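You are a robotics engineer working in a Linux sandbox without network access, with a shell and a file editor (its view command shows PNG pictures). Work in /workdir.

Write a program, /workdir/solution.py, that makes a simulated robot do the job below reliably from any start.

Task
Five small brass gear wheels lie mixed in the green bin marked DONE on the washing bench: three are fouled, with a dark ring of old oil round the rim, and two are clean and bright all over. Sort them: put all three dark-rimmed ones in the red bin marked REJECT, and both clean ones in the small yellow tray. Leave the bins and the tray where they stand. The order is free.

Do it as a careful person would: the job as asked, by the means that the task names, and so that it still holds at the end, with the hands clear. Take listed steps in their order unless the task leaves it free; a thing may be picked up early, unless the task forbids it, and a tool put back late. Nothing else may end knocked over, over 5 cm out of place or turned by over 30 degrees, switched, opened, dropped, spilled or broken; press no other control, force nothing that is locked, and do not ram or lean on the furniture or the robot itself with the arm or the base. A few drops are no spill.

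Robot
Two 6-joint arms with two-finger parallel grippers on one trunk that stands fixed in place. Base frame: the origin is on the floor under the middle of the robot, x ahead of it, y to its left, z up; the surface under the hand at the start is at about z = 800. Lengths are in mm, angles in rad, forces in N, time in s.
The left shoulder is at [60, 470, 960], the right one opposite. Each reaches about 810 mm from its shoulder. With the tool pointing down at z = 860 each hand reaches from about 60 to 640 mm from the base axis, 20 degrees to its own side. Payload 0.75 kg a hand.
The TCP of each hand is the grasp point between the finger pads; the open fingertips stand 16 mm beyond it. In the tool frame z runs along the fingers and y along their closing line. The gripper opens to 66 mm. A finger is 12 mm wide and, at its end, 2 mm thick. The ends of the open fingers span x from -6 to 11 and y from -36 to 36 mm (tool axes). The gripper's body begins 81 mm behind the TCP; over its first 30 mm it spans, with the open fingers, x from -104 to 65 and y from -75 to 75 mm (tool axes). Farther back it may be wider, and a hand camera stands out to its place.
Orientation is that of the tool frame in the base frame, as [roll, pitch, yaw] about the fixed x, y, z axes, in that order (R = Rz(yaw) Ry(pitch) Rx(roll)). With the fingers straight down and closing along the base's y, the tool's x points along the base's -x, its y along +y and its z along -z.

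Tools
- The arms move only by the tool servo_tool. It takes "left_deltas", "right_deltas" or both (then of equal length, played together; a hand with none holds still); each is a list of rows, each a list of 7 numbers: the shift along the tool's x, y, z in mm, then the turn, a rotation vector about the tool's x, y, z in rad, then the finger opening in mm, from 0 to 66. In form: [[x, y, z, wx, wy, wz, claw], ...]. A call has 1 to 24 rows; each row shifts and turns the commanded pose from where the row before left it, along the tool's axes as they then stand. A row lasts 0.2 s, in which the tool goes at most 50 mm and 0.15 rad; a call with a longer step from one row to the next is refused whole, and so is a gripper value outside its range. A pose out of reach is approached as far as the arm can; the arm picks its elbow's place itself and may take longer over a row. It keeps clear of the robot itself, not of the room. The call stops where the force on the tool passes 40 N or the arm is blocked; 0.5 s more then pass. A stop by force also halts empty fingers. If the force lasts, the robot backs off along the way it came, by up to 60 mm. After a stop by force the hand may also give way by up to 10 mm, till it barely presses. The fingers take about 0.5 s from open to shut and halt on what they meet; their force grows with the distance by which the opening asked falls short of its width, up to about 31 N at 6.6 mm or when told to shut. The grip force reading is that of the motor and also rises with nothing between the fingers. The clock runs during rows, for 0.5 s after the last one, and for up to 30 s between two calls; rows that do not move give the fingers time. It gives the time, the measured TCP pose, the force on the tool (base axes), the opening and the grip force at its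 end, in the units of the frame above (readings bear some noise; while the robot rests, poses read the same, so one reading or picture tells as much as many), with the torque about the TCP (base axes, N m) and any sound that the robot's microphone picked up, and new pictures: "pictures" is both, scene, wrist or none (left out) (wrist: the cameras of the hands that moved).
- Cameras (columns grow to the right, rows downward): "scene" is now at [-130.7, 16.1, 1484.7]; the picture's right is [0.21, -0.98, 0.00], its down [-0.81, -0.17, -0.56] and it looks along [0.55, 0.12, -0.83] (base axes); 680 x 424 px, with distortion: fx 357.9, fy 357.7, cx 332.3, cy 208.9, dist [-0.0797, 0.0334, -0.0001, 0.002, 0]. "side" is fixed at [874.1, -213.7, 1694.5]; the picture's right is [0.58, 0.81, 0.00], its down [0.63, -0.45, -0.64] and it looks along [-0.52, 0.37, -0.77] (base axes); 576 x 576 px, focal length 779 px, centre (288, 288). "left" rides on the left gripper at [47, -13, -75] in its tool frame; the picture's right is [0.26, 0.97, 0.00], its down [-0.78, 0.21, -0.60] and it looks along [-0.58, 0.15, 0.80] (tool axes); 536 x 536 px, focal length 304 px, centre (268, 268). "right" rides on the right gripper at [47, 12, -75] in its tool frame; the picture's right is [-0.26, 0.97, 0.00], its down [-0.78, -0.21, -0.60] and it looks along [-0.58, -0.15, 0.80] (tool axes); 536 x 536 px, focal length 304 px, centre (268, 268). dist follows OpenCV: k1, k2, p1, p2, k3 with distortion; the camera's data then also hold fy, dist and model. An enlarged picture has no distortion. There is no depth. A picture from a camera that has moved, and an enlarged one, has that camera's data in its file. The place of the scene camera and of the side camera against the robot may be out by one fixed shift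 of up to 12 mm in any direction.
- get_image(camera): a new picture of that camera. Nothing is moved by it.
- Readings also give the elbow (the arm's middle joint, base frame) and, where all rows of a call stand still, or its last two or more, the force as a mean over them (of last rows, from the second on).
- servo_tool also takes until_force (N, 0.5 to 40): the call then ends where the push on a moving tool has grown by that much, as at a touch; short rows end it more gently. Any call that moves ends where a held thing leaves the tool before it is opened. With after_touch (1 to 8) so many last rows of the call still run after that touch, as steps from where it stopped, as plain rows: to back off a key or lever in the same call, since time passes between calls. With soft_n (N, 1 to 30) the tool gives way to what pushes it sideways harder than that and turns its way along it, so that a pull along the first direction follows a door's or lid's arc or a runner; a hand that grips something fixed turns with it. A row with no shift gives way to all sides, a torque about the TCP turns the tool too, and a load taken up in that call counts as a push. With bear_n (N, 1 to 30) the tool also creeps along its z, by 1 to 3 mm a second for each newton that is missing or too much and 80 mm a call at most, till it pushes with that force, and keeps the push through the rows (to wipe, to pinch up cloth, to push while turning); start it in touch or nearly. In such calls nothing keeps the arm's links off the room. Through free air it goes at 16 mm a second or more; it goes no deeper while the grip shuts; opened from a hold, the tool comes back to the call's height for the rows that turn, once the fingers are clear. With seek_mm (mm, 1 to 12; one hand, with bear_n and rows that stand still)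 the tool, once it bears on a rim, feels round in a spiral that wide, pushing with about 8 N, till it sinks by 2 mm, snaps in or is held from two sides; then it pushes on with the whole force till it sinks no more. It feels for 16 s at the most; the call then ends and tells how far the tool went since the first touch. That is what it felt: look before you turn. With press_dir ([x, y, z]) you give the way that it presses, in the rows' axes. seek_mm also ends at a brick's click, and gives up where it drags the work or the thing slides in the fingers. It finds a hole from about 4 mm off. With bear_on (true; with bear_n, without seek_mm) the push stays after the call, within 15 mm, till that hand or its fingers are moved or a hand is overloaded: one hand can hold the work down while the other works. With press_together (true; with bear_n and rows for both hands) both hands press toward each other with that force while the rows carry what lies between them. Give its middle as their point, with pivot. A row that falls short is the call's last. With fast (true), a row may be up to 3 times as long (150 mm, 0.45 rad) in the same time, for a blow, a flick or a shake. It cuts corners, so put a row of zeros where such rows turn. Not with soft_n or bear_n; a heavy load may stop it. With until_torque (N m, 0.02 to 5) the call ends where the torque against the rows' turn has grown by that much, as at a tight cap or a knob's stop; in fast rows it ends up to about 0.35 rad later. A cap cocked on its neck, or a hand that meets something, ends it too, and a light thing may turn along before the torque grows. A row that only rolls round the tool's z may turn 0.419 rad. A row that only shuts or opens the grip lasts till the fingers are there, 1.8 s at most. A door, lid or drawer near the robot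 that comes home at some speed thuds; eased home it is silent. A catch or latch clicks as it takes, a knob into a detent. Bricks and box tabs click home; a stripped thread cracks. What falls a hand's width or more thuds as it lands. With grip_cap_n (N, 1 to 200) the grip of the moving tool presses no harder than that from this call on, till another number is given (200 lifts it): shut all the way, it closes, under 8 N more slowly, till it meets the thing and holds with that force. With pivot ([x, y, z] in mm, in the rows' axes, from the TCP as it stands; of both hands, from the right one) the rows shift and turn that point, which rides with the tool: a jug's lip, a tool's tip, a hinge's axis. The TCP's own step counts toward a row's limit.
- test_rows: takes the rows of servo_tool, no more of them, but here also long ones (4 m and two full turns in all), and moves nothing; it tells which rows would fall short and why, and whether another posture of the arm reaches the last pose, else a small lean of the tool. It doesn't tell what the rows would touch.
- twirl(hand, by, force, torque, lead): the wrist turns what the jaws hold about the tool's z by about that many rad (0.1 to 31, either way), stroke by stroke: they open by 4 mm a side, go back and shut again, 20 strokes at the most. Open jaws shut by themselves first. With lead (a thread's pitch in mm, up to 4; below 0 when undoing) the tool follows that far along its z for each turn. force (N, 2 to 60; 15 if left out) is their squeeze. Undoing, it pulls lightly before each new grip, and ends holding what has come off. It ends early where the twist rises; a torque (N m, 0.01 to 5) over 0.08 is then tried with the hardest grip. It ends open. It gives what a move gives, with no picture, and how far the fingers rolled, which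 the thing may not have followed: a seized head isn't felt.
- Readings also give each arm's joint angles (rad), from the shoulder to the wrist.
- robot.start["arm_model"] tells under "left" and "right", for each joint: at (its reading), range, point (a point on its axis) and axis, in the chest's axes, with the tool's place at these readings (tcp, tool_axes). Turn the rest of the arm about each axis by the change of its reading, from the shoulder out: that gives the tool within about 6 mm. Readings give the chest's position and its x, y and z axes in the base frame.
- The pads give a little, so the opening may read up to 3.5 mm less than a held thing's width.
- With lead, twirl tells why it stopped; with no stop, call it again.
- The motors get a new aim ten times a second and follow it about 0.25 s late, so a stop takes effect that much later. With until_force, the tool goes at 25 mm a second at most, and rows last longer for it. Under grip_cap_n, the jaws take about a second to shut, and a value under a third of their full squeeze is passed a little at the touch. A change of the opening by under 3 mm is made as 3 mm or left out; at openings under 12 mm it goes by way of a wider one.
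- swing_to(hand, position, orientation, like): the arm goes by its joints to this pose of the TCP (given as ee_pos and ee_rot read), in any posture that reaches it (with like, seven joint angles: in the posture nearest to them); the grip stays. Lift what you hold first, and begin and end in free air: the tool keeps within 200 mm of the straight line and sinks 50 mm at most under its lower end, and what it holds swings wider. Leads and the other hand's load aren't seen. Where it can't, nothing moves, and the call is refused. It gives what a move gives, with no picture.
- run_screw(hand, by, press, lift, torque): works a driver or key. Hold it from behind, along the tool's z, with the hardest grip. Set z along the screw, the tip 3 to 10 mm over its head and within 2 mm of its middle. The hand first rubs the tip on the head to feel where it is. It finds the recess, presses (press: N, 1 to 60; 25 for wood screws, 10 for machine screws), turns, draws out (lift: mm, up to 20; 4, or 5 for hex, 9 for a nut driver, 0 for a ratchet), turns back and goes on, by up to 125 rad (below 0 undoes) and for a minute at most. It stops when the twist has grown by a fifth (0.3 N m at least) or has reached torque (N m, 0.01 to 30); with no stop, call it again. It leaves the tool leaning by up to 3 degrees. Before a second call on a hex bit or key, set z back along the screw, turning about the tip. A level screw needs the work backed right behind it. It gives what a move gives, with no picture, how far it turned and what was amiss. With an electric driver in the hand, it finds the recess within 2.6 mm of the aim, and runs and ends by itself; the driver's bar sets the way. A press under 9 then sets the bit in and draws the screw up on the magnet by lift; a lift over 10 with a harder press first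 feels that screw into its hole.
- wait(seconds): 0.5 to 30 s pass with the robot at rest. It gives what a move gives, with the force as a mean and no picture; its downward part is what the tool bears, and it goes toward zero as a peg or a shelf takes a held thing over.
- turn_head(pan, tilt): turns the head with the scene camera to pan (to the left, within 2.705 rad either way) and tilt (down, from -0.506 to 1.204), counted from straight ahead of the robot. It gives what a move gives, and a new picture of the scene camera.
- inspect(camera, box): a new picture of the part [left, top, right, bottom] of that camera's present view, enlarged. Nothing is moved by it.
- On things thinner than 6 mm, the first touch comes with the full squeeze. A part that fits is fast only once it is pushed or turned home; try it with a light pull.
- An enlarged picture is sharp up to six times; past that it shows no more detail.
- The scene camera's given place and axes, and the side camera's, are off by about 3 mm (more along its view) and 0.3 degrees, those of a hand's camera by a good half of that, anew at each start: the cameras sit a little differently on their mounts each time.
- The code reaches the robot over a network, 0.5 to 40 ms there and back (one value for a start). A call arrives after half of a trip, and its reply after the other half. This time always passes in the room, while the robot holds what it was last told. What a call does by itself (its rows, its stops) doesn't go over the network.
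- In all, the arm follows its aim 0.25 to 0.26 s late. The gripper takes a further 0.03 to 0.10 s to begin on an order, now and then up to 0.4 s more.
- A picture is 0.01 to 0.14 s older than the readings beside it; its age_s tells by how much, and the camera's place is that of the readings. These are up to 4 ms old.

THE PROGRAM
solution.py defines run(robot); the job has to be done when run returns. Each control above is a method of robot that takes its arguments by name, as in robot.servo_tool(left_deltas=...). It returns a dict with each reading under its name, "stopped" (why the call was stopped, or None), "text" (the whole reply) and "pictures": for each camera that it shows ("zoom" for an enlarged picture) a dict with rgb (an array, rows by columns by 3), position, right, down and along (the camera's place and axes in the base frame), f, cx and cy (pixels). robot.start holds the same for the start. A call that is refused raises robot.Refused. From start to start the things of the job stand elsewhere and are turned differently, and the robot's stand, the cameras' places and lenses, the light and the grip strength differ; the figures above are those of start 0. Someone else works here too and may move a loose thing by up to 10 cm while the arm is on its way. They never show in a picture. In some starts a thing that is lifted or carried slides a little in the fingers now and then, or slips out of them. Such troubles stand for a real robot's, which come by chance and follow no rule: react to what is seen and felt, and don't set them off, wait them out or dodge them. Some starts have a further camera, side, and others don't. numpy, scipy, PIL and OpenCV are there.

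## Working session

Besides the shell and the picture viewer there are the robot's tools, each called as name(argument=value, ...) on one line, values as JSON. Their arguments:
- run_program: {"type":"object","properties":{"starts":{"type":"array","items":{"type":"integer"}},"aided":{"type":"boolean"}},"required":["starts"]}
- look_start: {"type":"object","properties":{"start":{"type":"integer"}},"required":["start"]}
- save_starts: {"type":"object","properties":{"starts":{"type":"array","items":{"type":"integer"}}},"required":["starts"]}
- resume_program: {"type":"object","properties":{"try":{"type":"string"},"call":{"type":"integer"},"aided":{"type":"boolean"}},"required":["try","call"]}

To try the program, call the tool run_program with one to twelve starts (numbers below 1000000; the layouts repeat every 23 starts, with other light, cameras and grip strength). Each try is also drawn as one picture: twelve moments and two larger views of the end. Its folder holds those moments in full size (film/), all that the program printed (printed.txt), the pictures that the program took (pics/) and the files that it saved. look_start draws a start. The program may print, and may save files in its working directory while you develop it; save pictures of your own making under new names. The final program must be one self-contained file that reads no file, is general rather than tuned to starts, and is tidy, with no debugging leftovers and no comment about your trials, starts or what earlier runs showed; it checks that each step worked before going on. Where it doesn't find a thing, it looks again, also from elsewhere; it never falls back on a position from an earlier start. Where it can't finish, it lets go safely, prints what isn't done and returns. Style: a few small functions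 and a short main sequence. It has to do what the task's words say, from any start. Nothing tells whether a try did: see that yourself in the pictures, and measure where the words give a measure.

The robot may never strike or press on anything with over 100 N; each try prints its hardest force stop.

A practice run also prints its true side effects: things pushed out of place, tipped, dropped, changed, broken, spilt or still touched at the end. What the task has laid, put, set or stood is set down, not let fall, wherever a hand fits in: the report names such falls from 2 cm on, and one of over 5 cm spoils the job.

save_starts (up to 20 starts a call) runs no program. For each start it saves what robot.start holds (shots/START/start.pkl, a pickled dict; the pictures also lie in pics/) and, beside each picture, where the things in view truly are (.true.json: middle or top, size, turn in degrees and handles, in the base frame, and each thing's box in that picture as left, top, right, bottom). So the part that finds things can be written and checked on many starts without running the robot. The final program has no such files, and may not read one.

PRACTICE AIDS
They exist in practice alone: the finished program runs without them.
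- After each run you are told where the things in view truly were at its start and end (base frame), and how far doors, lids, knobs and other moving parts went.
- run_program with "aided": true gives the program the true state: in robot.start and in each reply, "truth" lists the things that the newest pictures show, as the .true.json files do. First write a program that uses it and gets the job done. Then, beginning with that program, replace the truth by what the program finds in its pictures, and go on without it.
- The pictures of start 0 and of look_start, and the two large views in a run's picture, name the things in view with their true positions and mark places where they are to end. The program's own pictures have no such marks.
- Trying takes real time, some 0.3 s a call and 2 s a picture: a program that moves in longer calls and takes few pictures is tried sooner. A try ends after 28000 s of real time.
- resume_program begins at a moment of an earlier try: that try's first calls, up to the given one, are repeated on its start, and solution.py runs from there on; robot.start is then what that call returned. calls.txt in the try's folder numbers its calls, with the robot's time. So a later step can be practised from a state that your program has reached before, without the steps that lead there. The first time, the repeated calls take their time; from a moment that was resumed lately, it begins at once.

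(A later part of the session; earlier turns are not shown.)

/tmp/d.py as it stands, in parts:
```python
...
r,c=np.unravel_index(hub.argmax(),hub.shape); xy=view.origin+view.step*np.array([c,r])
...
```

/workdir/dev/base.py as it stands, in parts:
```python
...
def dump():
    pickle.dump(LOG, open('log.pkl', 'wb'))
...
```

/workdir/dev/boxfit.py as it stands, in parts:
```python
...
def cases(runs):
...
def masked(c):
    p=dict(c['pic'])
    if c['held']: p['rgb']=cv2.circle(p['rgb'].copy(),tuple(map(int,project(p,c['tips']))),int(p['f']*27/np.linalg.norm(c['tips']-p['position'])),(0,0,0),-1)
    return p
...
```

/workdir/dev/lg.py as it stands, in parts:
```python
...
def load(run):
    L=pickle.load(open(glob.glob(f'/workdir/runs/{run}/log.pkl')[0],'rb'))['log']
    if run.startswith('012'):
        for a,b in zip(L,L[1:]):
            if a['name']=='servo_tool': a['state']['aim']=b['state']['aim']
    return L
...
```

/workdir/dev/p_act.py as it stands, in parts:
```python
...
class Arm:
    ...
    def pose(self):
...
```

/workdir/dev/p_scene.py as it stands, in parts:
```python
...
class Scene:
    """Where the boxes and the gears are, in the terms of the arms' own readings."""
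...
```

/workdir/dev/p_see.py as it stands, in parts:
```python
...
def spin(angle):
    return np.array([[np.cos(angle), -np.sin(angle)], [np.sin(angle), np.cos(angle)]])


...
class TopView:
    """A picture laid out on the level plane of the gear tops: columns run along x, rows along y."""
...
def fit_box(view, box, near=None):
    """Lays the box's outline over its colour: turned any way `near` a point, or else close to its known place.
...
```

```bash
cd /workdir && cat dev/p_plan.py
```

```text
# ---------------------------------------------------------------- the shape and the reach of an arm
# A pose is [x, y, z, lean toward +x, lean toward +y, turn about the vertical] of the point between the fingertips.
# Above AIM_Z, its x and y tell where the tool points at that height: so the hand comes and goes along its own axis.

SHOULDER = {"left": np.array([60.0, 470.0, 960.0]), "right": np.array([60.0, -470.0, 960.0])}
LINK, WRIST_TO_TIPS, TCP_TO_TIPS = 303.0, 210.0, 10.0
MAX_STRETCH, AIM_Z = 590.0, GEAR_TOP_Z + 7
GRASP_OPENING, RELEASE_OPENING = 51.0, 42.0


def tool_axes(pose):
    lean_x, lean_y, turn = np.reshape(pose, (-1, 6))[:, 3:].T
    leaned, turned = map(Rotation.from_rotvec, (np.c_[lean_y, -lean_x, 0 * turn], np.outer(turn, (0, 0, 1))))
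    return ((leaned * turned).as_matrix() * (-1, 1, -1)).reshape(*np.shape(pose)[:-1], 3, 3)


def tips(pose):
    z = tool_axes(pose)[..., 2]
    return pose[..., :3] + np.maximum(pose[..., 2:3] - AIM_Z, 0) * z / z[..., 2:] * (1, 1, 0)


def block(near, far):
    """Points along the edges of a block between two rectangles (x from, x to, y from, y to, z) in the tool frame."""
    near, far = (np.take(rectangle, [(0, 2, 4), (1, 2, 4), (1, 3, 4), (0, 3, 4)]) - (0, 0, TCP_TO_TIPS)
                 for rectangle in (near, far))
    edges = [*zip(near, np.roll(near, 1, 0)), *zip(near, far)]
    return np.vstack([np.linspace(a, b, int(np.linalg.norm(a - b) / 12) + 2) for a, b in edges])


def fingers(opening):
    half = opening / 2
    tip, middle, root = (-6, 6, half, half + 2, 16), (-28, 28, half, half + 28, -50), (-22, 22, half, half + 28, -79)
    finger = np.vstack([block(tip, middle), block(middle, root)])
    return np.vstack([finger, finger * (1, -1, 1)])


BODY_PARTS = (((-21, 21, -76, 76), -79, -110), ((41, 65, -22, 22), -75, -97),
              ((-115, -62, -22, 22), -88, -137), ((-42, 35, -35, 35), -100, -230))
BODY = np.vstack([block((*rectangle, near), (*rectangle, far)) for rectangle, near, far in BODY_PARTS])
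BODY_TRACK = np.vstack([block((*rectangle, near), (*rectangle, -160)) for rectangle, near, _ in BODY_PARTS[:3]])


def placed(points, pose):
    return points @ np.swapaxes(tool_axes(pose), -1, -2) + tips(pose)[..., None, :]


def posture(hand, pose):
    """How far the wrist is from the shoulder, how far it is bent and how far it is rolled."""
    x, y, z = np.moveaxis(tool_axes(pose), -1, 0)
    wrist = tips(pose) - WRIST_TO_TIPS * z - SHOULDER[hand]
    stretch, bearing = np.linalg.norm(wrist, axis=-1), np.arctan2(wrist[..., 1], wrist[..., 0])
    slope = np.arcsin(wrist[..., 2] / stretch) - np.arccos(np.minimum(stretch / (2 * LINK), 1))
    forearm = np.stack([np.cos(slope) * np.cos(bearing), np.cos(slope) * np.sin(bearing), np.sin(slope)], -1)
    hinge = np.cross(forearm, z)
    return stretch, np.arccos((forearm * z).sum(-1)), np.arctan2((hinge * x).sum(-1), (hinge * y).sum(-1))


def bearing(hand, xy):
    return np.arctan2(xy[..., 1] - SHOULDER[hand][1], xy[..., 0] - SHOULDER[hand][0])


def eased(hand, pose, back, reach):
    """The pose, leaned outward as far as the reach needs and, above the boxes, kept away from the cabinets."""
    pose, height = pose.copy(), max(pose[2] - AIM_Z, 0)
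    most, way = reach - np.interp(height, (30, 130), (0, 25)), bearing(hand, pose[:2])
    pose[5] = np.clip(pose[5], way - 2.8, way + 2.8)
    for _ in range(5):
        pose[3:5] += spin(way)[:, 0] * max(posture(hand, pose)[0] - most, 0) / (WRIST_TO_TIPS + height)
    pose[0] -= max(placed(BODY, pose)[:, 0].max() - back, 0) * np.clip((pose[2] - 870) / 50, 0, 1)
    return pose


# ---------------------------------------------------------------- choosing the moves

TOO_TIGHT, HOPELESS = 110.0, 300.0  # costs: about 2 and 10 mm less room than the hand needs


def tightness(room):
    return (np.maximum(18 - room, 0) / 4) ** 2 + 20 * np.maximum(2 - room, 0)


def best_pose(scene, hand, spots, gear=None, like=None, extra=lambda poses: 0):
    """The cost and the pose of the best way to have the fingers round `gear`, or to set a gear down near a spot.

    It tries many poses, then ever finer changes of the best. `like` is a pose to stay close to.
    """
    opening, most_lift = (GRASP_OPENING, 3) if gear else (RELEASE_OPENING, 12)
    wander = 2.5 if len(spots) > 1 and not gear else 0
    low_parts = np.vstack([fingers(opening), BODY_TRACK])
    sway = np.maximum(-60 - low_parts[:, 2], 0).clip(max=25) / 6  # the body lies farther from where it is read
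    limits = np.array([np.inf, np.inf, most_lift, 0.65, 0.11 if gear else 0.2, 2.7])

    def rate(trials):
        x, y, lift, pitch, roll, turn = trials.T
        turn = turn + bearing(hand, trials)
        z = scene.floor_at(trials[:, :2]) + 8 + np.abs(lift) + 5 * np.abs(pitch) + opening / 2 * np.abs(roll)
        lean = (pitch + 1j * roll) * np.exp(1j * turn)
        poses = np.c_[x, y, z, lean.real, lean.imag, turn]
        stretch, bend, twist = posture(hand, poses)
        reached = (stretch < MAX_STRETCH - 2) & (bend > 0.45) & (bend < 1.95) & (np.abs(twist) < 2.75)
        pads = placed(np.outer((-1, 1), (0, opening / 2, 0)), poses)[..., :2]
        astride = np.any([box.holds(pads).sum(-1) == 1 for box in scene.found_boxes()], axis=0)
        usable = np.flatnonzero(reached & ~astride)[:1200]
        cost = (pitch / np.where(pitch > 0, 0.35, 0.2)) ** 2 + (roll / 0.08) ** 2 + (4 * lift / most_lift) ** 2
        cost += (np.maximum(stretch - 550, 0) / 17) ** 2 + 0.1 * twist ** 2 + extra(poses)
        unlike = [(((poses - mishap) / (25, 25, 50, 0.4, 0.4, 0.4)) ** 2).sum(-1) for mishap in scene.mishaps]
        cost += 12 * np.tanh(sum(np.exp(-distance) for distance in unlike) / 3)
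        if like is not None:
            cost += np.abs(turn - like[5])
        trials, poses, cost = trials[usable], poses[usable], cost[usable]
        cost += tightness((scene.clearance(placed(low_parts, poses), gear) - sway).min(-1))
        cost += tightness(scene.back + 10 - placed(BODY, poses)[..., 0].max(-1))
        cost += 0 if gear else tightness(scene.clearance(poses[:, :3] * (1, 1, 0)) - GEAR_RADIUS)
        best = np.argsort(cost)[:25]
        return trials[best], poses[best], cost[best]

    random = np.random.default_rng(0)
    trials = np.c_[random.choice(spots, 12000), random.uniform(-1, 1, (12000, 4)) * limits[2:]]
    for scale in (1.0, 0.8, 0.6, 0.4, 0.25, 0):
        trials, poses, cost = rate(trials)
        if not len(trials):
            return np.inf, None
        changes = random.normal(size=(12, *trials.shape)) * scale * (wander, wander, most_lift / 3, 0.08, 0.04, 0.15)
        trials = np.clip(np.vstack([trials, *(trials + changes)]), -limits, limits)
    return cost[0], poses[0]


def tool_lean(pose):
    return tool_axes(pose)[..., 2, :2]


def best_release(scene, hand, spots, grasp, like):
    """As best_pose; the gear should come down about as level as it was taken."""
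    return best_pose(scene, hand, spots, None, like,
                     lambda poses: (np.linalg.norm(tool_lean(poses) - tool_lean(grasp), axis=-1) / 0.3) ** 3)


def relay_spot(scene, gear):
    """The cost and the place of the best spot for the gear, in the green bin or by it, that both hands can reach."""
    def farness(points):
        distances = np.array([np.linalg.norm(points[..., :2] - at[:2], axis=-1) for at in SHOULDER.values()])
        return ((np.maximum(distances - 590, 0) / 30) ** 2).sum(0)

    def exposure(points):
        """A gear that slips near the bench's front edge may go over it."""
        return (np.maximum(scene.back - 150 - points[..., 0], 0) / 30) ** 2 * ~green.holds(points[..., :2])

    green, red, yellow = scene.boxes.values()
    spots = np.array([(x, y) for x in np.arange(scene.back - 212, scene.back - 70, 12) for y in range(-156, 157, 12)])
    free = scene.clearance(np.c_[spots, np.zeros(len(spots))], gear) > GEAR_RADIUS + 12
    spots = spots[free & (farness(spots) < 12) & ~red.holds(spots) & ~yellow.holds(spots)]
    options = [(np.inf, None)]
    for hand, some in product(SHOULDER, filter(len, (spots[green.holds(spots)], spots[~green.holds(spots)]))):
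        _, pose = best_pose(scene, hand, some, gear, extra=lambda poses: farness(poses) + exposure(poses))
        if pose is not None:
            cost = sum(best_pose(scene, either, [pose[:2]], gear)[0] for either in SHOULDER)
            options.append((cost + exposure(pose), pose[:2]))
    return min(options, key=lambda option: option[0])


def next_move(scene):
    """The easiest move as (hand, gear, box, spots in the box's axes).

    A gear goes to its box or, where one hand can't do that well, to a spot from which the other hand takes it on.
    """
    gears, green = scene.unsorted(), scene.boxes["green"]
    homes = {gear.kind: scene.boxes[HOME[gear.kind]] for gear in gears}
    grasp = {(hand, gear): best_pose(scene, hand, [gear.xy], gear)[0] for hand, gear in product(SHOULDER, gears)}
    release = {(hand, kind): best_pose(scene, hand, homes[kind].world(homes[kind].slots()))[0]
               for hand, kind in product(SHOULDER, homes)}
    moves = [(cost + release[hand, gear.kind], hand, gear, homes[gear.kind], homes[gear.kind].slots())
             for (hand, gear), cost in grasp.items()]
    for gear in gears if min(move[0] for move in moves) > 15 else []:
        detour, spot = relay_spot(scene, gear)
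        moves += [(grasp[hand, gear] + detour + 8 + release[other, gear.kind], hand, gear, green, green.local([spot]))
                  for hand, other in permutations(SHOULDER) if spot is not None]
    return min(moves, key=lambda move: move[0] + 10 * move[2].failures)[1:]
```

```bash
cd /workdir && cat dev/p_act.py
```

```text
# ---------------------------------------------------------------- moving an arm

CARRY_Z, LOOK_Z = BENCH_Z + 158, BENCH_Z + 58
PARK = {"left": np.array([230.0, 600, 1050, 0, 0, 0]), "right": np.array([230.0, -600, 1050, 0, 0, 0])}
SHUT_OPENING = 6.0


def at(pose, xy=None, z=None):
    return np.r_[pose[:2] if xy is None else xy, pose[2] if z is None else z, pose[3:]]


def steps_along(path):
    """The shift and the turn of the TCP from each pose to the next, in the tool's axes."""
    axes = tool_axes(np.array(path))
    shifts = np.einsum("nji,nj->ni", axes[:-1], np.diff(tips(np.array(path)) - TCP_TO_TIPS * axes[..., 2], axis=0))
    return np.c_[shifts, Rotation.from_matrix(np.swapaxes(axes[:-1], 1, 2) @ axes[1:]).as_rotvec()]


class Arm:
    """Keeps track of the commanded pose (aim), since the rows count from it."""

    def __init__(self, robot, hand, scene):
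        self.robot, self.hand, self.scene = robot, hand, scene
        self.reading, self.opening = robot.start, GRASP_OPENING
        self.aim = self.pose()

    def pose(self):
        axes = Rotation.from_euler("xyz", self.reading[f"{self.hand}_ee_rot"]).as_matrix()
        lean = axes[:2, 2] / np.sinc(np.arccos(np.clip(-axes[2, 2], -1, 1)) / np.pi)
        pose = np.r_[self.reading[f"{self.hand}_ee_pos"] + TCP_TO_TIPS * axes[:, 2], lean, 0]
        pose[:3] += pose[:3] - tips(pose)
        upright, way = tool_axes(pose).T @ axes, bearing(self.hand, pose)
        pose[5] = way + (np.arctan2(upright[0, 1], upright[0, 0]) - way + np.pi) % (2 * np.pi) - np.pi
        return pose

    def width(self):
        return self.reading[f"{self.hand}_gripper_width"]

    def play(self, path):
        """Takes the aim through the poses of the path and tells whether it got to the end."""
        for first in range(0, len(path), 24):
            poses = path[first:first + 24]
            rows = [[*map(float, step), float(self.opening)] for step in steps_along([self.aim, *poses])]
            try:
                self.reading = self.robot.servo_tool(**{f"{self.hand}_deltas": rows}, pictures="none")
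            except self.robot.Refused as refusal:
                raise Trouble(f"a move of the {self.hand} hand was refused") from refusal
            self.aim = self.pose() if self.reading["stopped"] else poses[-1]
            if self.scene.held and self.width() < 10:
                self.scene.held = None
                raise Trouble(f"the gear slipped out of the {self.hand} hand")
            if self.reading["stopped"]:
                return False
        return True

    def path_to(self, goal, stride, reach):
        """Poses along a line to the goal, a row apart and closer at both ends."""
        least = int(np.max(np.abs(goal - self.aim) / (stride, stride, stride, 0.08, 0.08, 0.12))) + 1
        for count in range(least, least + 60):
            shares = np.r_[0, (np.arange(count) + 0.5) / count, 1] if count > 1 else np.array([0, 1])
            line = self.aim + np.outer(shares, goal - self.aim)
            path = np.array([eased(self.hand, pose, self.scene.back, reach) for pose in line])
            path += np.outer(1 - shares, self.aim - path[0])
            if np.all(np.linalg.norm(steps_along(path).reshape(-1, 2, 3), axis=-1) < (48, 0.145)):
                return path[1:]
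        raise Trouble(f"the {self.hand} hand has no smooth way there")

    def move(self, goal, stride=36.0):
        """With the arm nearly straight, the joints' friction alone can stop a move; it then goes on, bent more."""
        for reach in MAX_STRETCH - np.array([0, 12, 24]):
            if self.play(self.path_to(goal, stride, reach)):
                return
            if posture(self.hand, self.aim)[0] < 560:
                break
        raise Trouble(f"the {self.hand} hand was stopped")

    def lower(self, goal):
        """Goes down to the goal by the readings, as the soft joints rest off the aim; returns how far short it ends."""
        def corrected(miss):
            return np.r_[self.aim[:3] + miss, goal[3:]]

        if np.linalg.norm(goal[:2] - self.pose()[:2]) > 4:
            self.move(corrected(np.r_[goal[:2] - self.pose()[:2], 0]), 15.0)
        self.move(at(corrected(goal[:3] - self.pose()[:3]), z=goal[2] - 6), 15.0)
        for attempt in range(4):
            miss = np.clip(goal[:3] - self.pose()[:3], -12, 12)
            if np.linalg.norm(miss) < 2 or attempt > 1 and miss[2] > -3:
                break
            height = self.pose()[2]
            self.move(corrected(miss), 15.0)
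            if miss[2] < -4 and self.pose()[2] > height + 0.35 * miss[2]:  # it bears on something
                break
        return self.pose()[2] - goal[2]

    def rise(self):
        if self.aim[2] < CARRY_Z - 1:
            self.move(at(self.aim, z=CARRY_Z), 20.0)

    def travel(self, goal):
        self.rise()
        self.move(at(goal, z=max(goal[2], CARRY_Z)))

    def park(self):
        """Takes the hand out to its side, with further tries if it is stopped on the way."""
        for _ in range(3):
            if np.abs(self.aim - PARK[self.hand]).max() > 1:
                with suppress(Trouble):
                    self.travel(PARK[self.hand])

    def set_opening(self, opening):
        self.opening = opening
        self.play([self.aim] * 3)

    def picture(self):
        """A picture of the hand camera, with the gear in the fingers blacked out."""
        picture = dict(self.robot.get_image(camera=self.hand)["pictures"][self.hand])
        if self.scene.held:
            gear = tips(self.pose())
            radius = picture["f"] * 27 / np.linalg.norm(gear - picture["position"])
            centre = tuple(map(int, project(picture, gear)))
            picture["rgb"] = cv2.circle(picture["rgb"].copy(), centre, int(radius), (0, 0, 0), -1)
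        return picture


# ---------------------------------------------------------------- looking

def shifted(picture, offset, drop=0.0):
    return {**picture, "position": picture["position"] + np.r_[offset, -drop]}


def scene_picture(robot, scene, pan=0.0):
    reply = robot.turn_head(pan=pan, tilt=0.8) if "head pan, tilt" in robot.start else robot.get_image(camera="scene")
    return shifted(reply["pictures"]["scene"], scene.offset)


def plausible(scene, gears):
    """The gears that lie over the bench and not in a wall."""
    return [gear for gear in gears if scene.back - 275 < gear.xy[0] < scene.back + 90
            and all(box.clearance(np.r_[gear.xy, 0]) > 3 for box in scene.found_boxes())]


def note_boxes(scene, picture, boxes):
    """A box that is partly hidden gets a new place only if the picture speaks against its old one."""
    for box in boxes:
        pose, seen, wrong = find_box(picture, box)
        if wrong < 0.15 and seen > 0.5 and (seen > 0.8 or box.xy is None or refit_box(picture, box)[2] > wrong + 0.08):
            scene.put_box(box, pose)


def zoom_on(robot, scene, picture, centre):
    """The gears in an enlarged picture of a square of the bench."""
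    corners = np.array([(*(centre + (x, y)), GEAR_TOP_Z) for x in (-170, 170) for y in (-170, 170)])
    pixels = np.clip(project(picture, corners), 0, np.array(picture["rgb"].shape[1::-1]) - 1)
    if np.ptp(pixels, axis=0).min() < 20:
        return []
    zoom = robot.inspect(camera="scene", box=[int(v) for v in (*pixels.min(0), *pixels.max(0))])["pictures"]["zoom"]
    return plausible(scene, find_gears(shifted(zoom, scene.offset), centre, 160))


def survey(robot, scene, pan=0.0, places=()):
    """Finds the boxes with the scene camera, and the gears in and around them and at the further places."""
    picture = scene_picture(robot, scene, pan)
    note_boxes(scene, picture, scene.boxes.values())
    seen = []
    for centre in [*(box.xy for box in scene.found_boxes()), *places]:
        seen += [gear for gear in zoom_on(robot, scene, picture, centre)
                 if all(np.linalg.norm(gear.xy - other.xy) > 20 for other in seen if other.shows != "lump")]
    scene.note(seen, within=np.inf)
    scene.landmarks = seen
    return seen


def look_at_gears(scene, arm):
    """Returns the gears that the hand camera sees; from close by they may show at a slightly different height.

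    From high up, the hand's unknown tilt shifts them all, and that shift is taken off; and a gear that mirrors a
    wall and shows as a mere lump counts as still there.
    """
    picture, pose = arm.picture(), arm.pose()
    high = pose[2] > LOOK_Z + 40
    for drop in (0, 7, -7):
        seen = plausible(scene, find_gears(shifted(picture, (0, 0), drop), pose[:2], 110))
        if scene.held or any(np.linalg.norm(gear.xy - pose[:2]) < 30 and gear.shows != "lump" for gear in seen):
            error = scene.align(seen, 1 if high else 2)
            for gear in seen:
                gear.xy = gear.xy - error * high
            return scene.note(seen)
    seen = plausible(scene, find_gears(picture, pose[:2], 110))
    glimpsed = [gear for gear, lump in product(scene.gears, seen) if high and np.linalg.norm(gear.xy - lump.xy) < 20]
    return scene.note(seen) + glimpsed


def look_at_box(scene, arm, box):
    """Refines the box's place by the hand camera and returns the gears seen in it."""
    picture = arm.picture()
    pose, _, wrong = refit_box(picture, box)
    if wrong > 0.28:
        raise Trouble(f"the {box.colour} box isn't where it was")
    scene.put_box(box, pose)
    return scene.note([gear for gear in find_gears(picture, box.xy, box.length / 2) if box.holds(gear.xy, 10)])


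def look(scene, arm, box):
    """The green bin is too like the bench from close by, so the gears alone are the landmarks there."""
    return look_at_gears(scene, arm) if box is None or box.colour == "green" else look_at_box(scene, arm, box)


def peek(scene, arms, xy):
    """Looks down on a place with the camera of the nearer hand."""
    arm = take_turn(arms, "left" if xy[1] > 0 else "right")
    way = bearing(arm.hand, xy)
    arm.opening = 66
    with suppress(Trouble):
        arm.travel(np.r_[xy - 40 * spin(way)[:, 0], CARRY_Z + 30, 0, 0, way])
    picture = arm.picture()
    note_boxes(scene, picture, [box for box in scene.boxes.values() if box.xy is None])
    seen = plausible(scene, find_gears(picture, xy, 150))
    scene.note(seen)
    return seen


def take_turn(arms, hand):
    """Parks any other arm and returns this one."""
    for arm in arms.values():
        if arm.hand != hand:
            arm.park()
    return arms.get(hand)


def take_stock(robot, scene, arms):
    """Looks with the hands out of the way; whatever is missing then is looked for from closer by and farther round."""
    take_turn(arms, None)
    seen = [*survey(robot, scene)]
    for box in reversed(scene.found_boxes()):
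        if not scene.complete():
            seen += peek(scene, arms, box.xy)
    for side in (1, -1):
        places = [np.array([scene.back - 120, side * y]) for y in (100, 350, 600)]
        if not scene.complete():
            take_turn(arms, None)
            seen += survey(robot, scene, 0.4 * side, places)
        for xy in places:
            if not scene.complete():
                seen += peek(scene, arms, xy)
    scene.guess(seen)


# ---------------------------------------------------------------- taking a gear and setting it down

def hover(scene, arm, box, choose, limit):
    """Goes over the pose that choose(like) gives, looks and chooses anew; after a big change it looks again."""
    cost, pose = choose(arm.aim if scene.held else None)
    limit, change = np.clip(cost + 30, TOO_TIGHT, limit), np.inf
    for _ in range(3):
        if cost > limit or change < 30:
            break
        arm.travel(pose)
        if scene.held:
            note_boxes(scene, scene_picture(arm.robot, scene), [box])
        seen = look(scene, arm, box)
        before, (cost, pose) = pose, choose(pose)
        change = np.linalg.norm(pose[:2] - before[:2]) if cost <= limit else np.inf
    if cost > limit:
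        raise Trouble(f"the {arm.hand} hand has no room to get there")
    if abs(pose[5] - before[5]) > 0.15 or change > 10:
        arm.travel(pose)
    return pose, seen


def pick_up(scene, arm, gear):
    """Takes the gear and returns the pose in which it was taken."""
    box = scene.box_at(gear.xy)
    arm.opening = GRASP_OPENING
    pose, seen = hover(scene, arm, box, lambda like: best_pose(scene, arm.hand, [gear.xy], gear, like), HOPELESS)
    if gear not in seen:
        scene.gears.remove(gear)
        raise Trouble(f"the {gear.kind} gear isn't where it was")
    for _ in range(3):
        for z in (LOOK_Z - 4, GEAR_TOP_Z + 14):
            arm.move(at(pose, gear.xy, z), 20.0)
            if gear in look(scene, arm, box):
                break
        if np.linalg.norm(gear.xy - pose[:2]) > 25:
            raise Trouble(f"the {gear.kind} gear has moved")
        short = arm.lower(at(pose, gear.xy))
        scene.note(find_gears(arm.picture(), gear.xy, 15))
        off = (gear.xy - arm.pose()[:2]) @ spin(pose[5])
        if abs(off[0]) < 5.5 and abs(off[1]) < 7 and short < 4:
            break
    if short > 8:
        raise Trouble(f"something is in the way of the {arm.hand} hand")
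    arm.set_opening(SHUT_OPENING)
    if not (12 if gear.shows == "lump" else 28) < arm.width() < 37.2:
        gear.shows = "lump"
        arm.set_opening(GRASP_OPENING)
        raise Trouble(f"the {arm.hand} hand missed the gear")
    scene.gears.remove(gear)
    scene.held = gear
    return pose


def put_down(scene, arm, box, spots, grasp):
    """Sets the gear down at one of the spots, given in the box's axes, and looks whether it lies there."""
    pose, _ = hover(scene, arm, box, lambda like: best_release(scene, arm.hand, box.world(spots), grasp, like),
                    TOO_TIGHT)
    spot = box.local(pose[:2])
    arm.move(at(pose, z=LOOK_Z), 20.0)
    look(scene, arm, box)
    if np.linalg.norm(box.world(spot) - pose[:2]) > 25:
        raise Trouble(f"the {box.colour} box has moved")
    if arm.lower(at(pose, box.world(spot))) > 9:
        raise Trouble("something is in the way of the gear")
    gear, scene.held = scene.held, None
    gear.xy = arm.pose()[:2]
    scene.gears.append(gear)
    arm.set_opening(RELEASE_OPENING)
    arm.rise()
    arm.set_opening(66)
    if gear not in look(scene, arm, box) and gear.shows != "lump":
        scene.gears.remove(gear)
        raise Trouble(f"the {gear.kind} gear isn't seen where it was set down")


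def put_back(scene, arm, grasp):
    """Lets the gear go where it was taken or, if the way there is blocked, as far down as the hand gets."""
    with suppress(Trouble):
        arm.travel(grasp)
    with suppress(Trouble):
        arm.lower(at(arm.aim, z=grasp[2]))
    scene.held = None
    arm.set_opening(RELEASE_OPENING)


def note_mishap(scene, arm, trouble):
    print(f"Trouble: {trouble}.")
    scene.mishaps.append(at(arm.aim, z=GEAR_TOP_Z))


def carry(scene, arm, gear, box, spots):
    """Takes a gear to the box; where it can't be set down there, it goes back into the green bin."""
    grasp, green = pick_up(scene, arm, gear), scene.boxes["green"]
    for box, spots in [(box, spots)] * 2 + [(green, green.slots())] * 3:
        try:
            return put_down(scene, arm, box, spots, grasp)
        except Trouble as trouble:
            if not scene.held:
                raise
            note_mishap(scene, arm, trouble)
    put_back(scene, arm, grasp)
    raise Trouble("the gear went back to where it was")


# ---------------------------------------------------------------- the job

MOST_MOVES = 32


def try_move(scene, arms):
    """Makes the easiest move and tells whether it worked."""
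    hand, gear, box, spots = next_move(scene)
    try:
        carry(scene, take_turn(arms, hand), gear, box, spots)
    except Trouble as trouble:
        note_mishap(scene, arms[hand], trouble)
        gear.failures += 1
        return False
    return True


def report(scene):
    for colour, box in scene.boxes.items():
        if box.xy is None:
            print(f"Not done: the {colour} box wasn't found.")
    for kind, count in COUNT.items():
        done = sum(gear.kind == kind and gear not in scene.unsorted() for gear in scene.gears)
        print(f"{'Done' if done == count else 'Not done'}: {done} of {count} {kind} gears are in the {HOME[kind]} box.")


def run(robot):
    scene = Scene()
    arms = {hand: Arm(robot, hand, scene) for hand in SHOULDER}
    on_track = False
    for _ in range(MOST_MOVES):
        if not on_track or not scene.unsorted():
            take_stock(robot, scene, arms)
        if len(scene.found_boxes()) < len(scene.boxes) or not scene.unsorted():
            break
        on_track = try_move(scene, arms)
    take_turn(arms, None)
    report(scene)
```

```bash
cd /workdir && cat dev/hook.py; echo ------; cat dev/t_hold.py; echo ------; cat dev/t_jump.py; echo -----; cat dev/bx.py; echo -----; cat dev/base.py; ls runs | wc -l; ls runs | tail -50; nproc
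```

```text
# ---- development hook
import sys as _sys, pickle as _pickle, traceback as _tb
np.set_printoptions(precision=1, suppress=True)
_LOG = []
class _Spy:
    def __init__(s, robot): s._r = robot; s.start = robot.start; s.Refused = robot.Refused
    def __getattr__(s, name):
        f = getattr(s._r, name)
        def call(**k):
            r = f(**k)
            st = _state()
            if name == 'servo_tool' and st: st['aim'][next(n for n in k if n.endswith('_deltas'))[:-7]] = _sys._getframe(1).f_locals['poses'][-1].copy()
            e = {n: v for n, v in r.items() if n not in ('text', 'pictures')}
            e['pictures'] = {n: {**{a: b for a, b in p.items() if a != 'rgb'}, 'jpg': cv2.imencode('.png', np.asarray(p['rgb']))[1]} for n, p in r.get('pictures', {}).items()}
            _LOG.append(dict(name=name, args=k, r=e, where=[fr.name for fr in _tb.extract_stack()[:-1]][-5:], state=st))
            if r.get('stopped'): print('   STOP call', len(_LOG), r['stopped'][:150])
            return r
        return call
_ARMS = []
_init = Arm.__init__
def _arm_init(s, *a): _init(s, *a); _ARMS.append(s)
Arm.__init__ = _arm_init
def _state():
    if not _ARMS: return None
    sc = _ARMS[-1].scene
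    return dict(aim={a.hand: a.aim.copy() for a in _ARMS[-2:]}, load={a.hand: sc.held is not None for a in _ARMS[-2:]}, gears=[(g.kind, g.xy.copy(), g.shows) for g in sc.gears], boxes={n: (None if b.xy is None else (*b.xy, b.yaw)) for n, b in sc.boxes.items()}, offset=sc.offset.copy(), back=sc.back)
_run = run
def run(robot):
    _LOG.clear()
    try: _run(_Spy(robot))
    finally: _pickle.dump(dict(start_truth=robot.start.get('truth'), log=_LOG), open('log.pkl', 'wb'))
_next_move = next_move
def next_move(scene):
    m = _next_move(scene)
    print(len(_LOG), m[0], m[1].kind, m[1].xy.round(), '->', m[2].colour, m[2].world(m[3][0]).round() if len(m[3]) == 1 else '')
    return m
------
import sys
exec(open('/workdir/dev/boxfit.py').read().split("if __name__=='__main__':\n    ims")[0])
E={}; rng=np.random.default_rng(0)
for c in cases(sys.argv[1:]):
    b=Scene().boxes[c['k']]; p=masked(c); g=c['true'].copy(); per=np.pi/2 if c['k']=='yellow' else np.pi
    g[2]=c['known'][2]+(g[2]-c['known'][2]+per/2)%per-per/2
    for d in (8,60):
        b.xy=g[:2]+d*spin(rng.uniform(0,7))[0]; b.yaw=g[2]
        pose,seen,wrong=fit_box(TopView(p,b.xy,b.length+40,2.),b)
        E.setdefault((c['k'],'hi' if c['high'] else 'lo',c['held'],d),[]).append((np.linalg.norm(pose[:2]-g[:2]),100*wrong,100*seen))
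for k,v in sorted(E.items()):
    v=np.array(v); print(k,len(v),'err',np.percentile(v[:,0],[50,90,100]).round(),'wrong',np.percentile(v[:,1],[0,10,50,90,100]).round(),'seen',v[:,2].min().round())
------
# scene-camera box fits while a gear is held
import sys
exec(open('/workdir/dev/lg.py').read().split("if __name__")[0])
for run in sorted(glob.glob('/workdir/runs/'+sys.argv[1])):
    run=run.split('/')[-1]; L=load(run)
    for i,e in enumerate(L[:-1]):
        if 'hover' in e['where'] and 'scene_picture' in e['where']:
            a,b=e['state'],L[i+1]['state']
            for k in a['boxes']:
                d=np.array(b['boxes'][k])-a['boxes'][k]; per=90 if k=='yellow' else 360
                turn=(np.degrees(d[2])+per/2)%per-per/2
                if np.linalg.norm(d[:2])>float(sys.argv[2]) or abs(turn)>12:
                    sc=Scene(); box=sc.boxes[k]; box.xy=np.array(a['boxes'][k][:2]); box.yaw=a['boxes'][k][2]
                    p=pic(e); p['position']=p['position']+np.r_[a['offset'],0]
                    g=find_box(p,box); l=fit_box(TopView(p,box.xy,box.length+40,2.0),box)
                    print(run,i+1,k,d[:2].round(),round(turn),'global seen %.2f wrong %.2f'%g[1:],'local seen %.2f wrong %.2f'%l[1:],(l[0][:2]-box.xy).round())
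-----
# believed box pose error over time
import sys
exec(open('/workdir/dev/lg.py').read().split("if __name__")[0])
L=load(sys.argv[1]); col=sys.argv[2]; true=None; lastb=None
for i,e in enumerate(L):
    for t in e['r'].get('truth',[]):
        if t['name'] in('parts bin','kit tray') and 'centre' in t:
            k={200:'green',140:'red',110:'yellow'}.get(int(round(t['size'][0],-1)),'?')
            if k==col: true=np.array([*t['centre'][:2],t.get('yaw',0)])
    b=e['state']['boxes'][col] if e['state'] else None
    if b is not None and true is not None and (lastb is None or np.abs(np.array(b)-lastb).max()>0.01):
        print(i, line(i-1,L[i-1]).replace('try_move/','')[:70], '| err',(np.array(b[:2])-true[:2]).round(), '%.0f'%((np.degrees(b[2])-true[2]+180)%360-180), "off",e['state']['offset'].round())
        lastb=np.array(b)
-----
import pickle, time
import numpy as np
from scipy.spatial.transform import Rotation as Rot
np.set_printoptions(precision=1, suppress=True)
DOWN = np.diag([-1., 1., -1.])
LOG = []
def rec(tag, r, **k):
    LOG.append(dict(tag=tag, r=r, **k))
def dump():
    pickle.dump(LOG, open('log.pkl', 'wb'))
def pose(r, h):
    return np.array(r[h + '_ee_pos']), Rot.from_euler('xyz', r[h + '_ee_rot']).as_matrix()
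def rows_between(p0, R0, p1, R1, grip, step=30, turn=0.12):
    w = Rot.from_matrix(R0.T @ R1).as_rotvec()
    n = int(max(1, np.ceil(np.linalg.norm(p1 - p0) / step), np.ceil(np.linalg.norm(w) / turn)))
    rows = []
    for i in range(n):
        R = R0 @ Rot.from_rotvec(w * i / n).as_matrix()
        rows.append([*map(float, R.T @ (p1 - p0) / n), *map(float, w / n), float(grip)])
    return rows
class Arm:
    def __init__(s, robot, h):
        s.robot, s.h = robot, h
        s.p, s.R = pose(robot.start, h)
    def go(s, p, R, grip=66, pictures='none', tag='', step=30, **k):
        p = np.array(p, float)
        rows = rows_between(s.p, s.R, p, R, grip, step)
        while rows:
            r = s.robot.servo_tool(**{s.h + '_deltas': rows[:24]}, pictures=pictures if len(rows) <= 24 else 'none', **k)
            rows = rows[24:]
        s.p, s.R = p, R
        q, Q = pose(r, s.h)
        print(tag, s.h, 't', r['t'], 'cmd', p, 'err', q - p, 'rot err', np.degrees(Rot.from_matrix(Q @ R.T).as_rotvec()), 'F', r[s.h + '_contact_force'], 'w', r[s.h + '_gripper_width'], r[s.h + '_grasp_force'], r['stopped'])
        rec(tag, r, p=p, R=R, h=s.h)
        return r
def ori(yaw=0, tilt=0, az=0):
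    a = np.radians(az)
    return Rot.from_rotvec(np.radians(tilt) * np.array([np.sin(a), -np.cos(a), 0])).as_matrix() @ Rot.from_euler('z', yaw, degrees=True).as_matrix() @ DOWN
def proj(c, P):
    P = np.asarray(P, float) - c['position']
    x, y, z = P @ c['right'], P @ c['down'], P @ c['along']
    x, y = x / z, y / z
    if 'dist' in c:
        k1, k2, p1, p2, k3 = c['dist']; r = x * x + y * y; g = 1 + k1 * r + k2 * r * r + k3 * r ** 3
        x, y = x * g + 2 * p1 * x * y + p2 * (r + 2 * x * x), y * g + p1 * (r + 2 * y * y) + 2 * p2 * x * y
    return np.stack([c['cx'] + c['f'] * x, c['cy'] + c.get('fy', c['f']) * y], -1)
81
010_start38
011_start41
011_start42
011_start43
011_start46
011_start50
011_start51
011_start55
011_start58
012_start43
012_start44
012_start46
012_start48
012_start50
012_start55
012_start57
012_start58
013_start43
013_start46
013_start57
013_start58
013_start59
013_start60
014_start61
014_start62
014_start63
014_start64
014_start65
014_start66
014_start67
014_start68
014_start69
014_start70
014_start71
014_start72
015_start100
015_start101
015_start102
015_start103
015_start104
015_start105
015_start106
015_start107
015_start108
015_start109
015_start110
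015_start111
016_start106
016_start107
016_start109
2
```

```bash
cd /workdir && python3 dev/bx.py 016_start109 yellow 2>&1 | head -60 || true; cat dev/ev.py
```

```text
34 34 get_image take_stock/peek/picture | err [-29.   6.] -5 off [0. 0.]
36 36 get_image pick_up/hover/look/look_at_gears/picture | err [-47.  -1.] -5 off [-17.  -7.]
39 39 get_image pick_up/look/look_at_gears/picture | err [-42.  -8.] -5 off [-13. -15.]
52 52 get_image pick_up/hover/look/look_at_gears/picture | err [-42.  -7.] -5 off [-13. -13.]
54 54 get_image pick_up/look/look_at_gears/picture | err [-39.  -8.] -5 off [-10. -14.]
70 70 get_image put_down/hover/look/look_at_gears/picture | err [-40.  -8.] -5 off [-10. -14.]
79 79 get_image put_down/look/look_at_gears/picture | err [-42.  -8.] -5 off [-12. -14.]
81 81 get_image pick_up/hover/look/look_at_gears/picture | err [-43.  -8.] -5 off [-14. -14.]
83 83 get_image pick_up/look/look_at_gears/picture | err [-44.  -9.] -5 off [-15. -15.]
93 93 get_image put_down/hover/look/look_at_box/picture | err [-37.  -0.] -4 off [-15. -15.]
96 96 get_image put_down/look/look_at_box/picture | err [-34.  -7.] -4 off [-15. -15.]
103 103 get_image put_down/look/look_at_box/picture | err [-8. -2.] -18 off [-15. -15.]
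106 106 get_image pick_up/hover/look/look_at_gears/picture | err [-8. -2.] -18 off [-15. -15.]
109 109 get_image pick_up/look/look_at_gears/picture | err [-8. -3.] -18 off [-14. -16.]
129 129 get_image pick_up/hover/look/look_at_gears/picture | err [-8. -3.] -18 off [-14. -16.]
132 132 get_image pick_up/look/look_at_gears/picture | err [-7. -3.] -18 off [-13. -16.]
154 154 get_image pick_up/hover/look/look_at_gears/picture | err [-7. -2.] -18 off [-13. -15.]
156 156 get_image pick_up/look/look_at_gears/picture | err [-6. -2.] -18 off [-13. -15.]
220 220 get_image put_down/hover/look/look_at_box/picture | err [-3.  7.] -18 off [-13. -15.]
223 223 get_image put_down/look/look_at_box/picture | err [-0.  7.] -15 off [-13. -15.]
229 229 get_image put_down/look/look_at_box/picture | err [ 4. 16.] -12 off [-13. -15.]
# bin movements, with what was believed at the time
import sys
exec(open('/workdir/dev/lg.py').read().split("if __name__")[0])
for run in sys.argv[1:]:
    L=load(run); last={}
    for i,e in enumerate(L):
        for t in e['r'].get('truth',[]):
            if t['name'] in('parts bin','kit tray') and 'centre' in t:
                k={200:'green',140:'red',110:'yellow'}.get(int(round(t['size'][0],-1)),'?'); v=np.array([*t['centre'],t.get('yaw',0),t.get('tilt',0)])
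                if k in last and np.abs(v-last[k]).max()>2.5:
                    b=e['state']['boxes'].get(k)
                    print(run[4:],k,(v-last[k]).round(),'believed off',None if b is None else (np.array(b[:2])-last[k][:2]).round(),'%.0f'%((np.degrees(b[2])-last[k][3]+45)%90-45) if b else '','|',line(i,e).replace('try_move/','').replace('carry/','')[:120])
                    last[k]=v
                last.setdefault(k,v)
```

```bash
cd /workdir && cat dev/lg.py; echo -----; cat dev/boxfit.py; echo ----; ls runs | tr '\n' ' '
```

```text
import sys,pickle
exec(open('/workdir/dev/p_see.py').read()+open('/workdir/dev/p_scene.py').read()+open('/workdir/dev/p_plan.py').read())
import glob
sys.path.insert(0,'/workdir/dev'); from mont import mont
np.set_printoptions(precision=1,suppress=True,linewidth=200)
def load(run):
    L=pickle.load(open(glob.glob(f'/workdir/runs/{run}/log.pkl')[0],'rb'))['log']
    if run.startswith('012'):
        for a,b in zip(L,L[1:]):
            if a['name']=='servo_tool': a['state']['aim']=b['state']['aim']
    return L
def pic(e):
    p=dict(next(iter(e['r']['pictures'].values()))); p['rgb']=cv2.imdecode(p['jpg'],1); return p
def line(i,e):
    w='/'.join(x for x in e['where'] if x not in('call','run','play','move','<module>','try_move','carry'))
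    if e['name']!='servo_tool': return f"{i+1} {e['name']} {w}"
    h='left' if 'left_deltas' in e['args'] else 'right'; r=e['r']; aim=e['state']['aim'][h]
    R=Rotation.from_euler('xyz',r[h+'_ee_rot']).as_matrix(); tips=r[h+'_ee_pos']+10*R[:,2]; F=np.array(r[h+'_contact_force'])
    return f"{i+1} {h[0]} {w} n{len(e['args'][h+'_deltas'])} aim{aim[:3].round()} {np.degrees(aim[3:]).round()} s{posture(h,aim)[0]:.0f} err{(tips-aim[:3]).round()} F{F.round()} {np.linalg.norm(F):.0f} w{r[h+'_gripper_width']}"+(' STOP' if r['stopped'] else '')
if __name__=='__main__':
    L=load(sys.argv[1]); a,b=int(sys.argv[2]),int(sys.argv[3])
    for i in range(a-1,min(b,len(L))):
        print(line(i,L[i]))
        if L[i]['r'].get('stopped'): print('   ',L[i]['r']['stopped'])
-----
import sys,os
exec(open('/workdir/dev/lg.py').read().split("if __name__")[0])
def cases(runs):
    for run in runs:
        L=load(run); last={}
        for i,e in enumerate(L):
            for t in e['r'].get('truth',[]):
                if t['name'] in('parts bin','kit tray') and 'centre' in t:
                    last[{200:'green',140:'red',110:'yellow'}.get(int(round(t['size'][0],-1)),'?')]=np.array([*t['centre'][:2],np.radians(t.get('yaw',0))])
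            if 'look_at_box' in e['where']:
                h=next(iter(e['r']['pictures'])); aim=e['state']['aim'][h]
                k=min(('red','yellow'),key=lambda k:np.linalg.norm(aim[:2]-np.array(e['state']['boxes'][k][:2])))
                p=pic(e)
                prev=next(x for x in L[i::-1] if x['name']=='servo_tool')['r']
                R=Rotation.from_euler('xyz',prev[h+'_ee_rot']).as_matrix(); q=prev[h+'_ee_pos']+10*R[:,2]
                yield dict(tag=f'{run[9:]}:{i+1}',k=k,pic=p,tips=q,R=R,width=prev[h+'_gripper_width'],held=e['state']['load'][h],high=aim[2]>900,true=last[k].copy(),known=np.array(e['state']['boxes'][k]))
def masked(c):
    p=dict(c['pic'])
    if c['held']: p['rgb']=cv2.circle(p['rgb'].copy(),tuple(map(int,project(p,c['tips']))),int(p['f']*27/np.linalg.norm(c['tips']-p['position'])),(0,0,0),-1)
    return p
def draw(p,b,pose,col):
    C=b.corners(); P=np.c_[C[:,:2]@spin(pose[2]).T+pose[:2],C[:,2]]
    for a,z in [(i,(i+1)%5) for i in range(5)]+[(5+i,5+(i+1)%5) for i in range(5)]+[(i,i+5) for i in range(5)]:
        u=project(p,np.linspace(P[a],P[z],8)); cv2.polylines(p['rgb'],[u.astype(np.int32)],False,col,1)
if __name__=='__main__':
    ims=[]; E={}
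    for c in cases(sys.argv[1:]):
        b=Scene().boxes[c['k']]; p=masked(c); g=c['true'].copy(); per=np.pi/2 if c['k']=='yellow' else np.pi
        g[2]=c['known'][2]+(g[2]-c['known'][2]+per/2)%per-per/2
        pose,seen,wrong=fit_box(TopView(p,g[:2],b.length+140,2.),b,g,0); err=np.linalg.norm(pose[:2]-g[:2])
        E.setdefault((c['k'],c['high'],c['held']),[]).append(err)
        if err>18 and c['high']:
            p['rgb']=p['rgb'].copy(); draw(p,b,g,(0,255,255)); draw(p,b,pose,(255,255,0)); im=cv2.resize(p['rgb'],(360,360),interpolation=cv2.INTER_AREA)
            cv2.putText(im,f"{c['tag']} {err:.0f} {seen:.2f} {wrong:.2f}",(3,16),0,0.55,(255,0,255),2); ims.append(im)
    for k,v in sorted(E.items()): print(k,len(v),np.percentile(v,[25,50,75,90,100]).round())
    if ims: mont(ims[:8],4,'/workdir/pics/a.png')
----
003_start0 004_start0 004_start1 004_start4 004_start8 005_start14 006_start18 007_start0 008_start1 008_start18 008_start2 008_start7 009_start0 009_start11 009_start15 009_start18 009_start19 009_start2 009_start22 009_start7 010_start10 010_start13 010_start16 010_start17 010_start18 010_start21 010_start22 010_start24 010_start25 010_start3 010_start34 010_start38 011_start41 011_start42 011_start43 011_start46 011_start50 011_start51 011_start55 011_start58 012_start43 012_start44 012_start46 012_start48 012_start50 012_start55 012_start57 012_start58 013_start43 013_start46 013_start57 013_start58 013_start59 013_start60 014_start61 014_start62 014_start63 014_start64 014_start65 014_start66 014_start67 014_start68 014_start69 014_start70 014_start71 014_start72 015_start100 015_start101 015_start102 015_start103 015_start104 015_start105 015_start106 015_start107 015_start108 015_start109 015_start110 015_start111 016_start106 016_start107 016_start109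 
```

```bash
cd /workdir && cat > dev/t_free.py <<'EOF'
import sys,time
exec(open('/workdir/dev/boxfit.py').read().split("if __name__=='__main__':\n    ims")[0])
rng=np.random.default_rng(0); OUT=[]
runs=[r.split('/')[-1] for a in sys.argv[2:] for r in sorted(glob.glob('/workdir/runs/'+a))]
t0=time.time()
for c in cases(runs):
    b=Scene().boxes[c['k']]; p=masked(c); g=c['true'].copy(); per=np.pi/2 if c['k']=='yellow' else np.pi
    g[2]=c['known'][2]+(g[2]-c['known'][2]+per/2)%per-per/2
    row=dict(tag=c['tag'],k=c['k'],high=c['high'],held=c['held'],true=g,known=c['known'],fits={})
    for d in (0,35):
        start=c['known'].copy() if d==0 else np.r_[g[:2]+d*spin(rng.uniform(0,7))[0],g[2]+rng.choice([-.15,.15])]
        b.xy,b.yaw=start[:2],start[2]
        view=TopView(p,b.xy,b.length+40,2.)
        row['fits'][d]=(start,fit_box(view,b),fit_box(view,b,b.xy))
    OUT.append(row)
pickle.dump(OUT,open(sys.argv[1],'wb')); print(len(OUT),time.time()-t0)
EOF
(python3 dev/t_free.py /tmp/f1.pkl '014_start6*' & python3 dev/t_free.py /tmp/f2.pkl '014_start7*' '016*' '012_start4*'; wait)
```

```text
142 31.006516218185425
151 32.95417070388794
```

```bash
cd /workdir && cat > dev/t_free2.py <<'EOF'
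import pickle,numpy as np
np.set_printoptions(precision=2,suppress=True,linewidth=200)
R=pickle.load(open('/tmp/f1.pkl','rb'))+pickle.load(open('/tmp/f2.pkl','rb'))
def err(r,pose):
    per=np.pi/2 if r['k']=='yellow' else np.pi
    return np.linalg.norm(pose[:2]-r['true'][:2]), abs(np.degrees((pose[2]-r['true'][2]+per/2)%per-per/2))
for d in (0,35):
  print('perturbed by',d)
  for k in ('yellow','red'):
    for high in (True,False):
        S=[r for r in R if r['k']==k and r['high']==high]
        print(' ',k,'high' if high else 'low',len(S))
        for name,pick in (('before',lambda s,h,f:s),('held',lambda s,h,f:h[0]),('free',lambda s,h,f:f[0]),
                          ('gap.03',lambda s,h,f:f[0] if f[2]<h[2]-.03 else h[0]),
                          ('gap.05',lambda s,h,f:f[0] if f[2]<h[2]-.05 else h[0]),
                          ('gap.08',lambda s,h,f:f[0] if f[2]<h[2]-.08 else h[0])):
            E=np.array([err(r,pick(*r['fits'][d])) for r in S])
            print('     %-8s'%name,np.percentile(E[:,0],[50,75,90,97,100]).round(),np.percentile(E[:,1],[50,90,100]).round())
        print('     wrong held',np.percentile([r['fits'][d][1][2] for r in S],[10,50,90,100]),'free',np.percentile([r['fits'][d][2][2] for r in S],[10,50,90,100]),'seen',np.percentile([r['fits'][d][2][1] for r in S],[0,10,50,90]))
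EOF
python3 dev/t_free2.py
```

```text
perturbed by 0
  yellow high 80
     before   [ 6.  8. 10. 32. 45.] [ 1.  4. 18.]
     held     [ 7. 10. 12. 25. 37.] [ 1.  4. 18.]
     free     [ 8. 11. 14. 22. 35.] [ 2.  6. 14.]
     gap.03   [ 8. 10. 13. 22. 35.] [ 1.  6. 14.]
     gap.05   [ 7. 10. 13. 21. 27.] [1. 6. 9.]
     gap.08   [ 7. 10. 13. 18. 22.] [ 1.  5. 12.]
     wrong held [0.   0.01 0.13 0.39] free [0.   0.01 0.03 0.14] seen [0.39 0.5  0.77 1.01]
  yellow low 37
     before   [ 7.  8. 12. 13. 37.] [ 1.  3. 18.]
     held     [ 6.  7.  8. 10. 34.] [ 1.  4. 15.]
     free     [ 6. 10. 18. 23. 29.] [ 2.  8. 37.]
     gap.03   [ 6.  7.  8. 10. 34.] [ 1.  4. 15.]
     gap.05   [ 6.  7.  8. 10. 34.] [ 1.  4. 15.]
     gap.08   [ 6.  7.  8. 10. 34.] [ 1.  4. 15.]
     wrong held [0.01 0.04 0.11 0.2 ] free [0.01 0.04 0.09 0.24] seen [0.28 0.42 0.51 0.57]
  red high 119
     before   [ 7.  9. 12. 15. 16.] [1. 4. 9.]
     held     [ 8. 10. 13. 17. 18.] [1. 4. 9.]
     free     [ 9. 12. 19. 37. 48.] [ 2.  6. 14.]
     gap.03   [ 8. 10. 14. 17. 43.] [1. 4. 9.]
     gap.05   [ 8. 10. 14. 17. 43.] [1. 4. 9.]
     gap.08   [ 8. 10. 13. 17. 38.] [1. 4. 9.]
     wrong held [0.02 0.04 0.09 0.2 ] free [0.02 0.04 0.08 0.18] seen [0.3  0.44 0.59 0.87]
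  red low 57
     before   [ 7.  9. 12. 17. 18.] [1. 3. 5.]
     held     [ 7. 10. 12. 17. 23.] [2. 4. 7.]
     free     [10. 24. 34. 50. 57.] [ 4. 88. 89.]
     gap.03   [ 8. 12. 32. 49. 57.] [ 2. 74. 89.]
     gap.05   [ 7. 11. 31. 49. 57.] [ 2. 10. 89.]
     gap.08   [ 7. 10. 15. 49. 57.] [ 2.  6. 89.]
     wrong held [0.05 0.08 0.19 0.25] free [0.04 0.08 0.14 0.18] seen [0.21 0.31 0.42 0.51]
perturbed by 35
  yellow high 80
     before   [35. 35. 35. 35. 35.] [9. 9. 9.]
     held     [23. 26. 28. 31. 32.] [ 8. 10. 12.]
     free     [ 8. 11. 14. 22. 35.] [ 2.  6. 14.]
     gap.03   [ 8. 11. 14. 22. 35.] [ 2.  6. 14.]
     gap.05   [ 8. 11. 14. 22. 30.] [ 2.  6. 10.]
     gap.08   [ 8. 11. 14. 22. 30.] [ 2.  6. 10.]
     wrong held [0.19 0.31 0.48 0.58] free [0.   0.01 0.03 0.14] seen [0.39 0.5  0.76 1.01]
  yellow low 37
     before   [35. 35. 35. 35. 35.] [9. 9. 9.]
     held     [25. 30. 32. 33. 34.] [ 9. 10. 12.]
     free     [ 7.  9. 18. 26. 30.] [ 3.  8. 36.]
     gap.03   [ 7.  9. 18. 26. 30.] [ 3.  8. 36.]
     gap.05   [ 7.  9. 18. 26. 30.] [ 3.  8. 36.]
     gap.08   [ 7. 11. 25. 32. 32.] [ 3.  8. 36.]
     wrong held [0.18 0.35 0.49 0.56] free [0.01 0.04 0.08 0.3 ] seen [0.28 0.42 0.51 0.57]
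  red high 119
     before   [35. 35. 35. 35. 35.] [9. 9. 9.]
     held     [20. 23. 27. 31. 36.] [ 6. 10. 14.]
     free     [ 9. 13. 27. 40. 50.] [ 2.  6. 15.]
     gap.03   [ 9. 13. 28. 40. 50.] [ 2.  6. 15.]
     gap.05   [ 9. 15. 25. 39. 50.] [ 2.  6. 15.]
     gap.08   [11. 16. 28. 39. 50.] [ 2.  7. 15.]
     wrong held [0.09 0.16 0.28 0.46] free [0.02 0.03 0.08 0.16] seen [0.3  0.44 0.59 0.87]
  red low 57
     before   [35. 35. 35. 35. 35.] [9. 9. 9.]
     held     [23. 26. 33. 34. 40.] [ 8. 11. 14.]
     free     [19. 32. 38. 52. 60.] [ 5. 88. 90.]
     gap.03   [19. 32. 37. 52. 60.] [ 5. 88. 90.]
     gap.05   [18. 32. 37. 52. 60.] [ 7. 88. 90.]
     gap.08   [21. 32. 35. 52. 60.] [ 7. 88. 90.]
     wrong held [0.12 0.17 0.26 0.35] free [0.04 0.08 0.15 0.17] seen [0.2  0.31 0.41 0.5 ]
```

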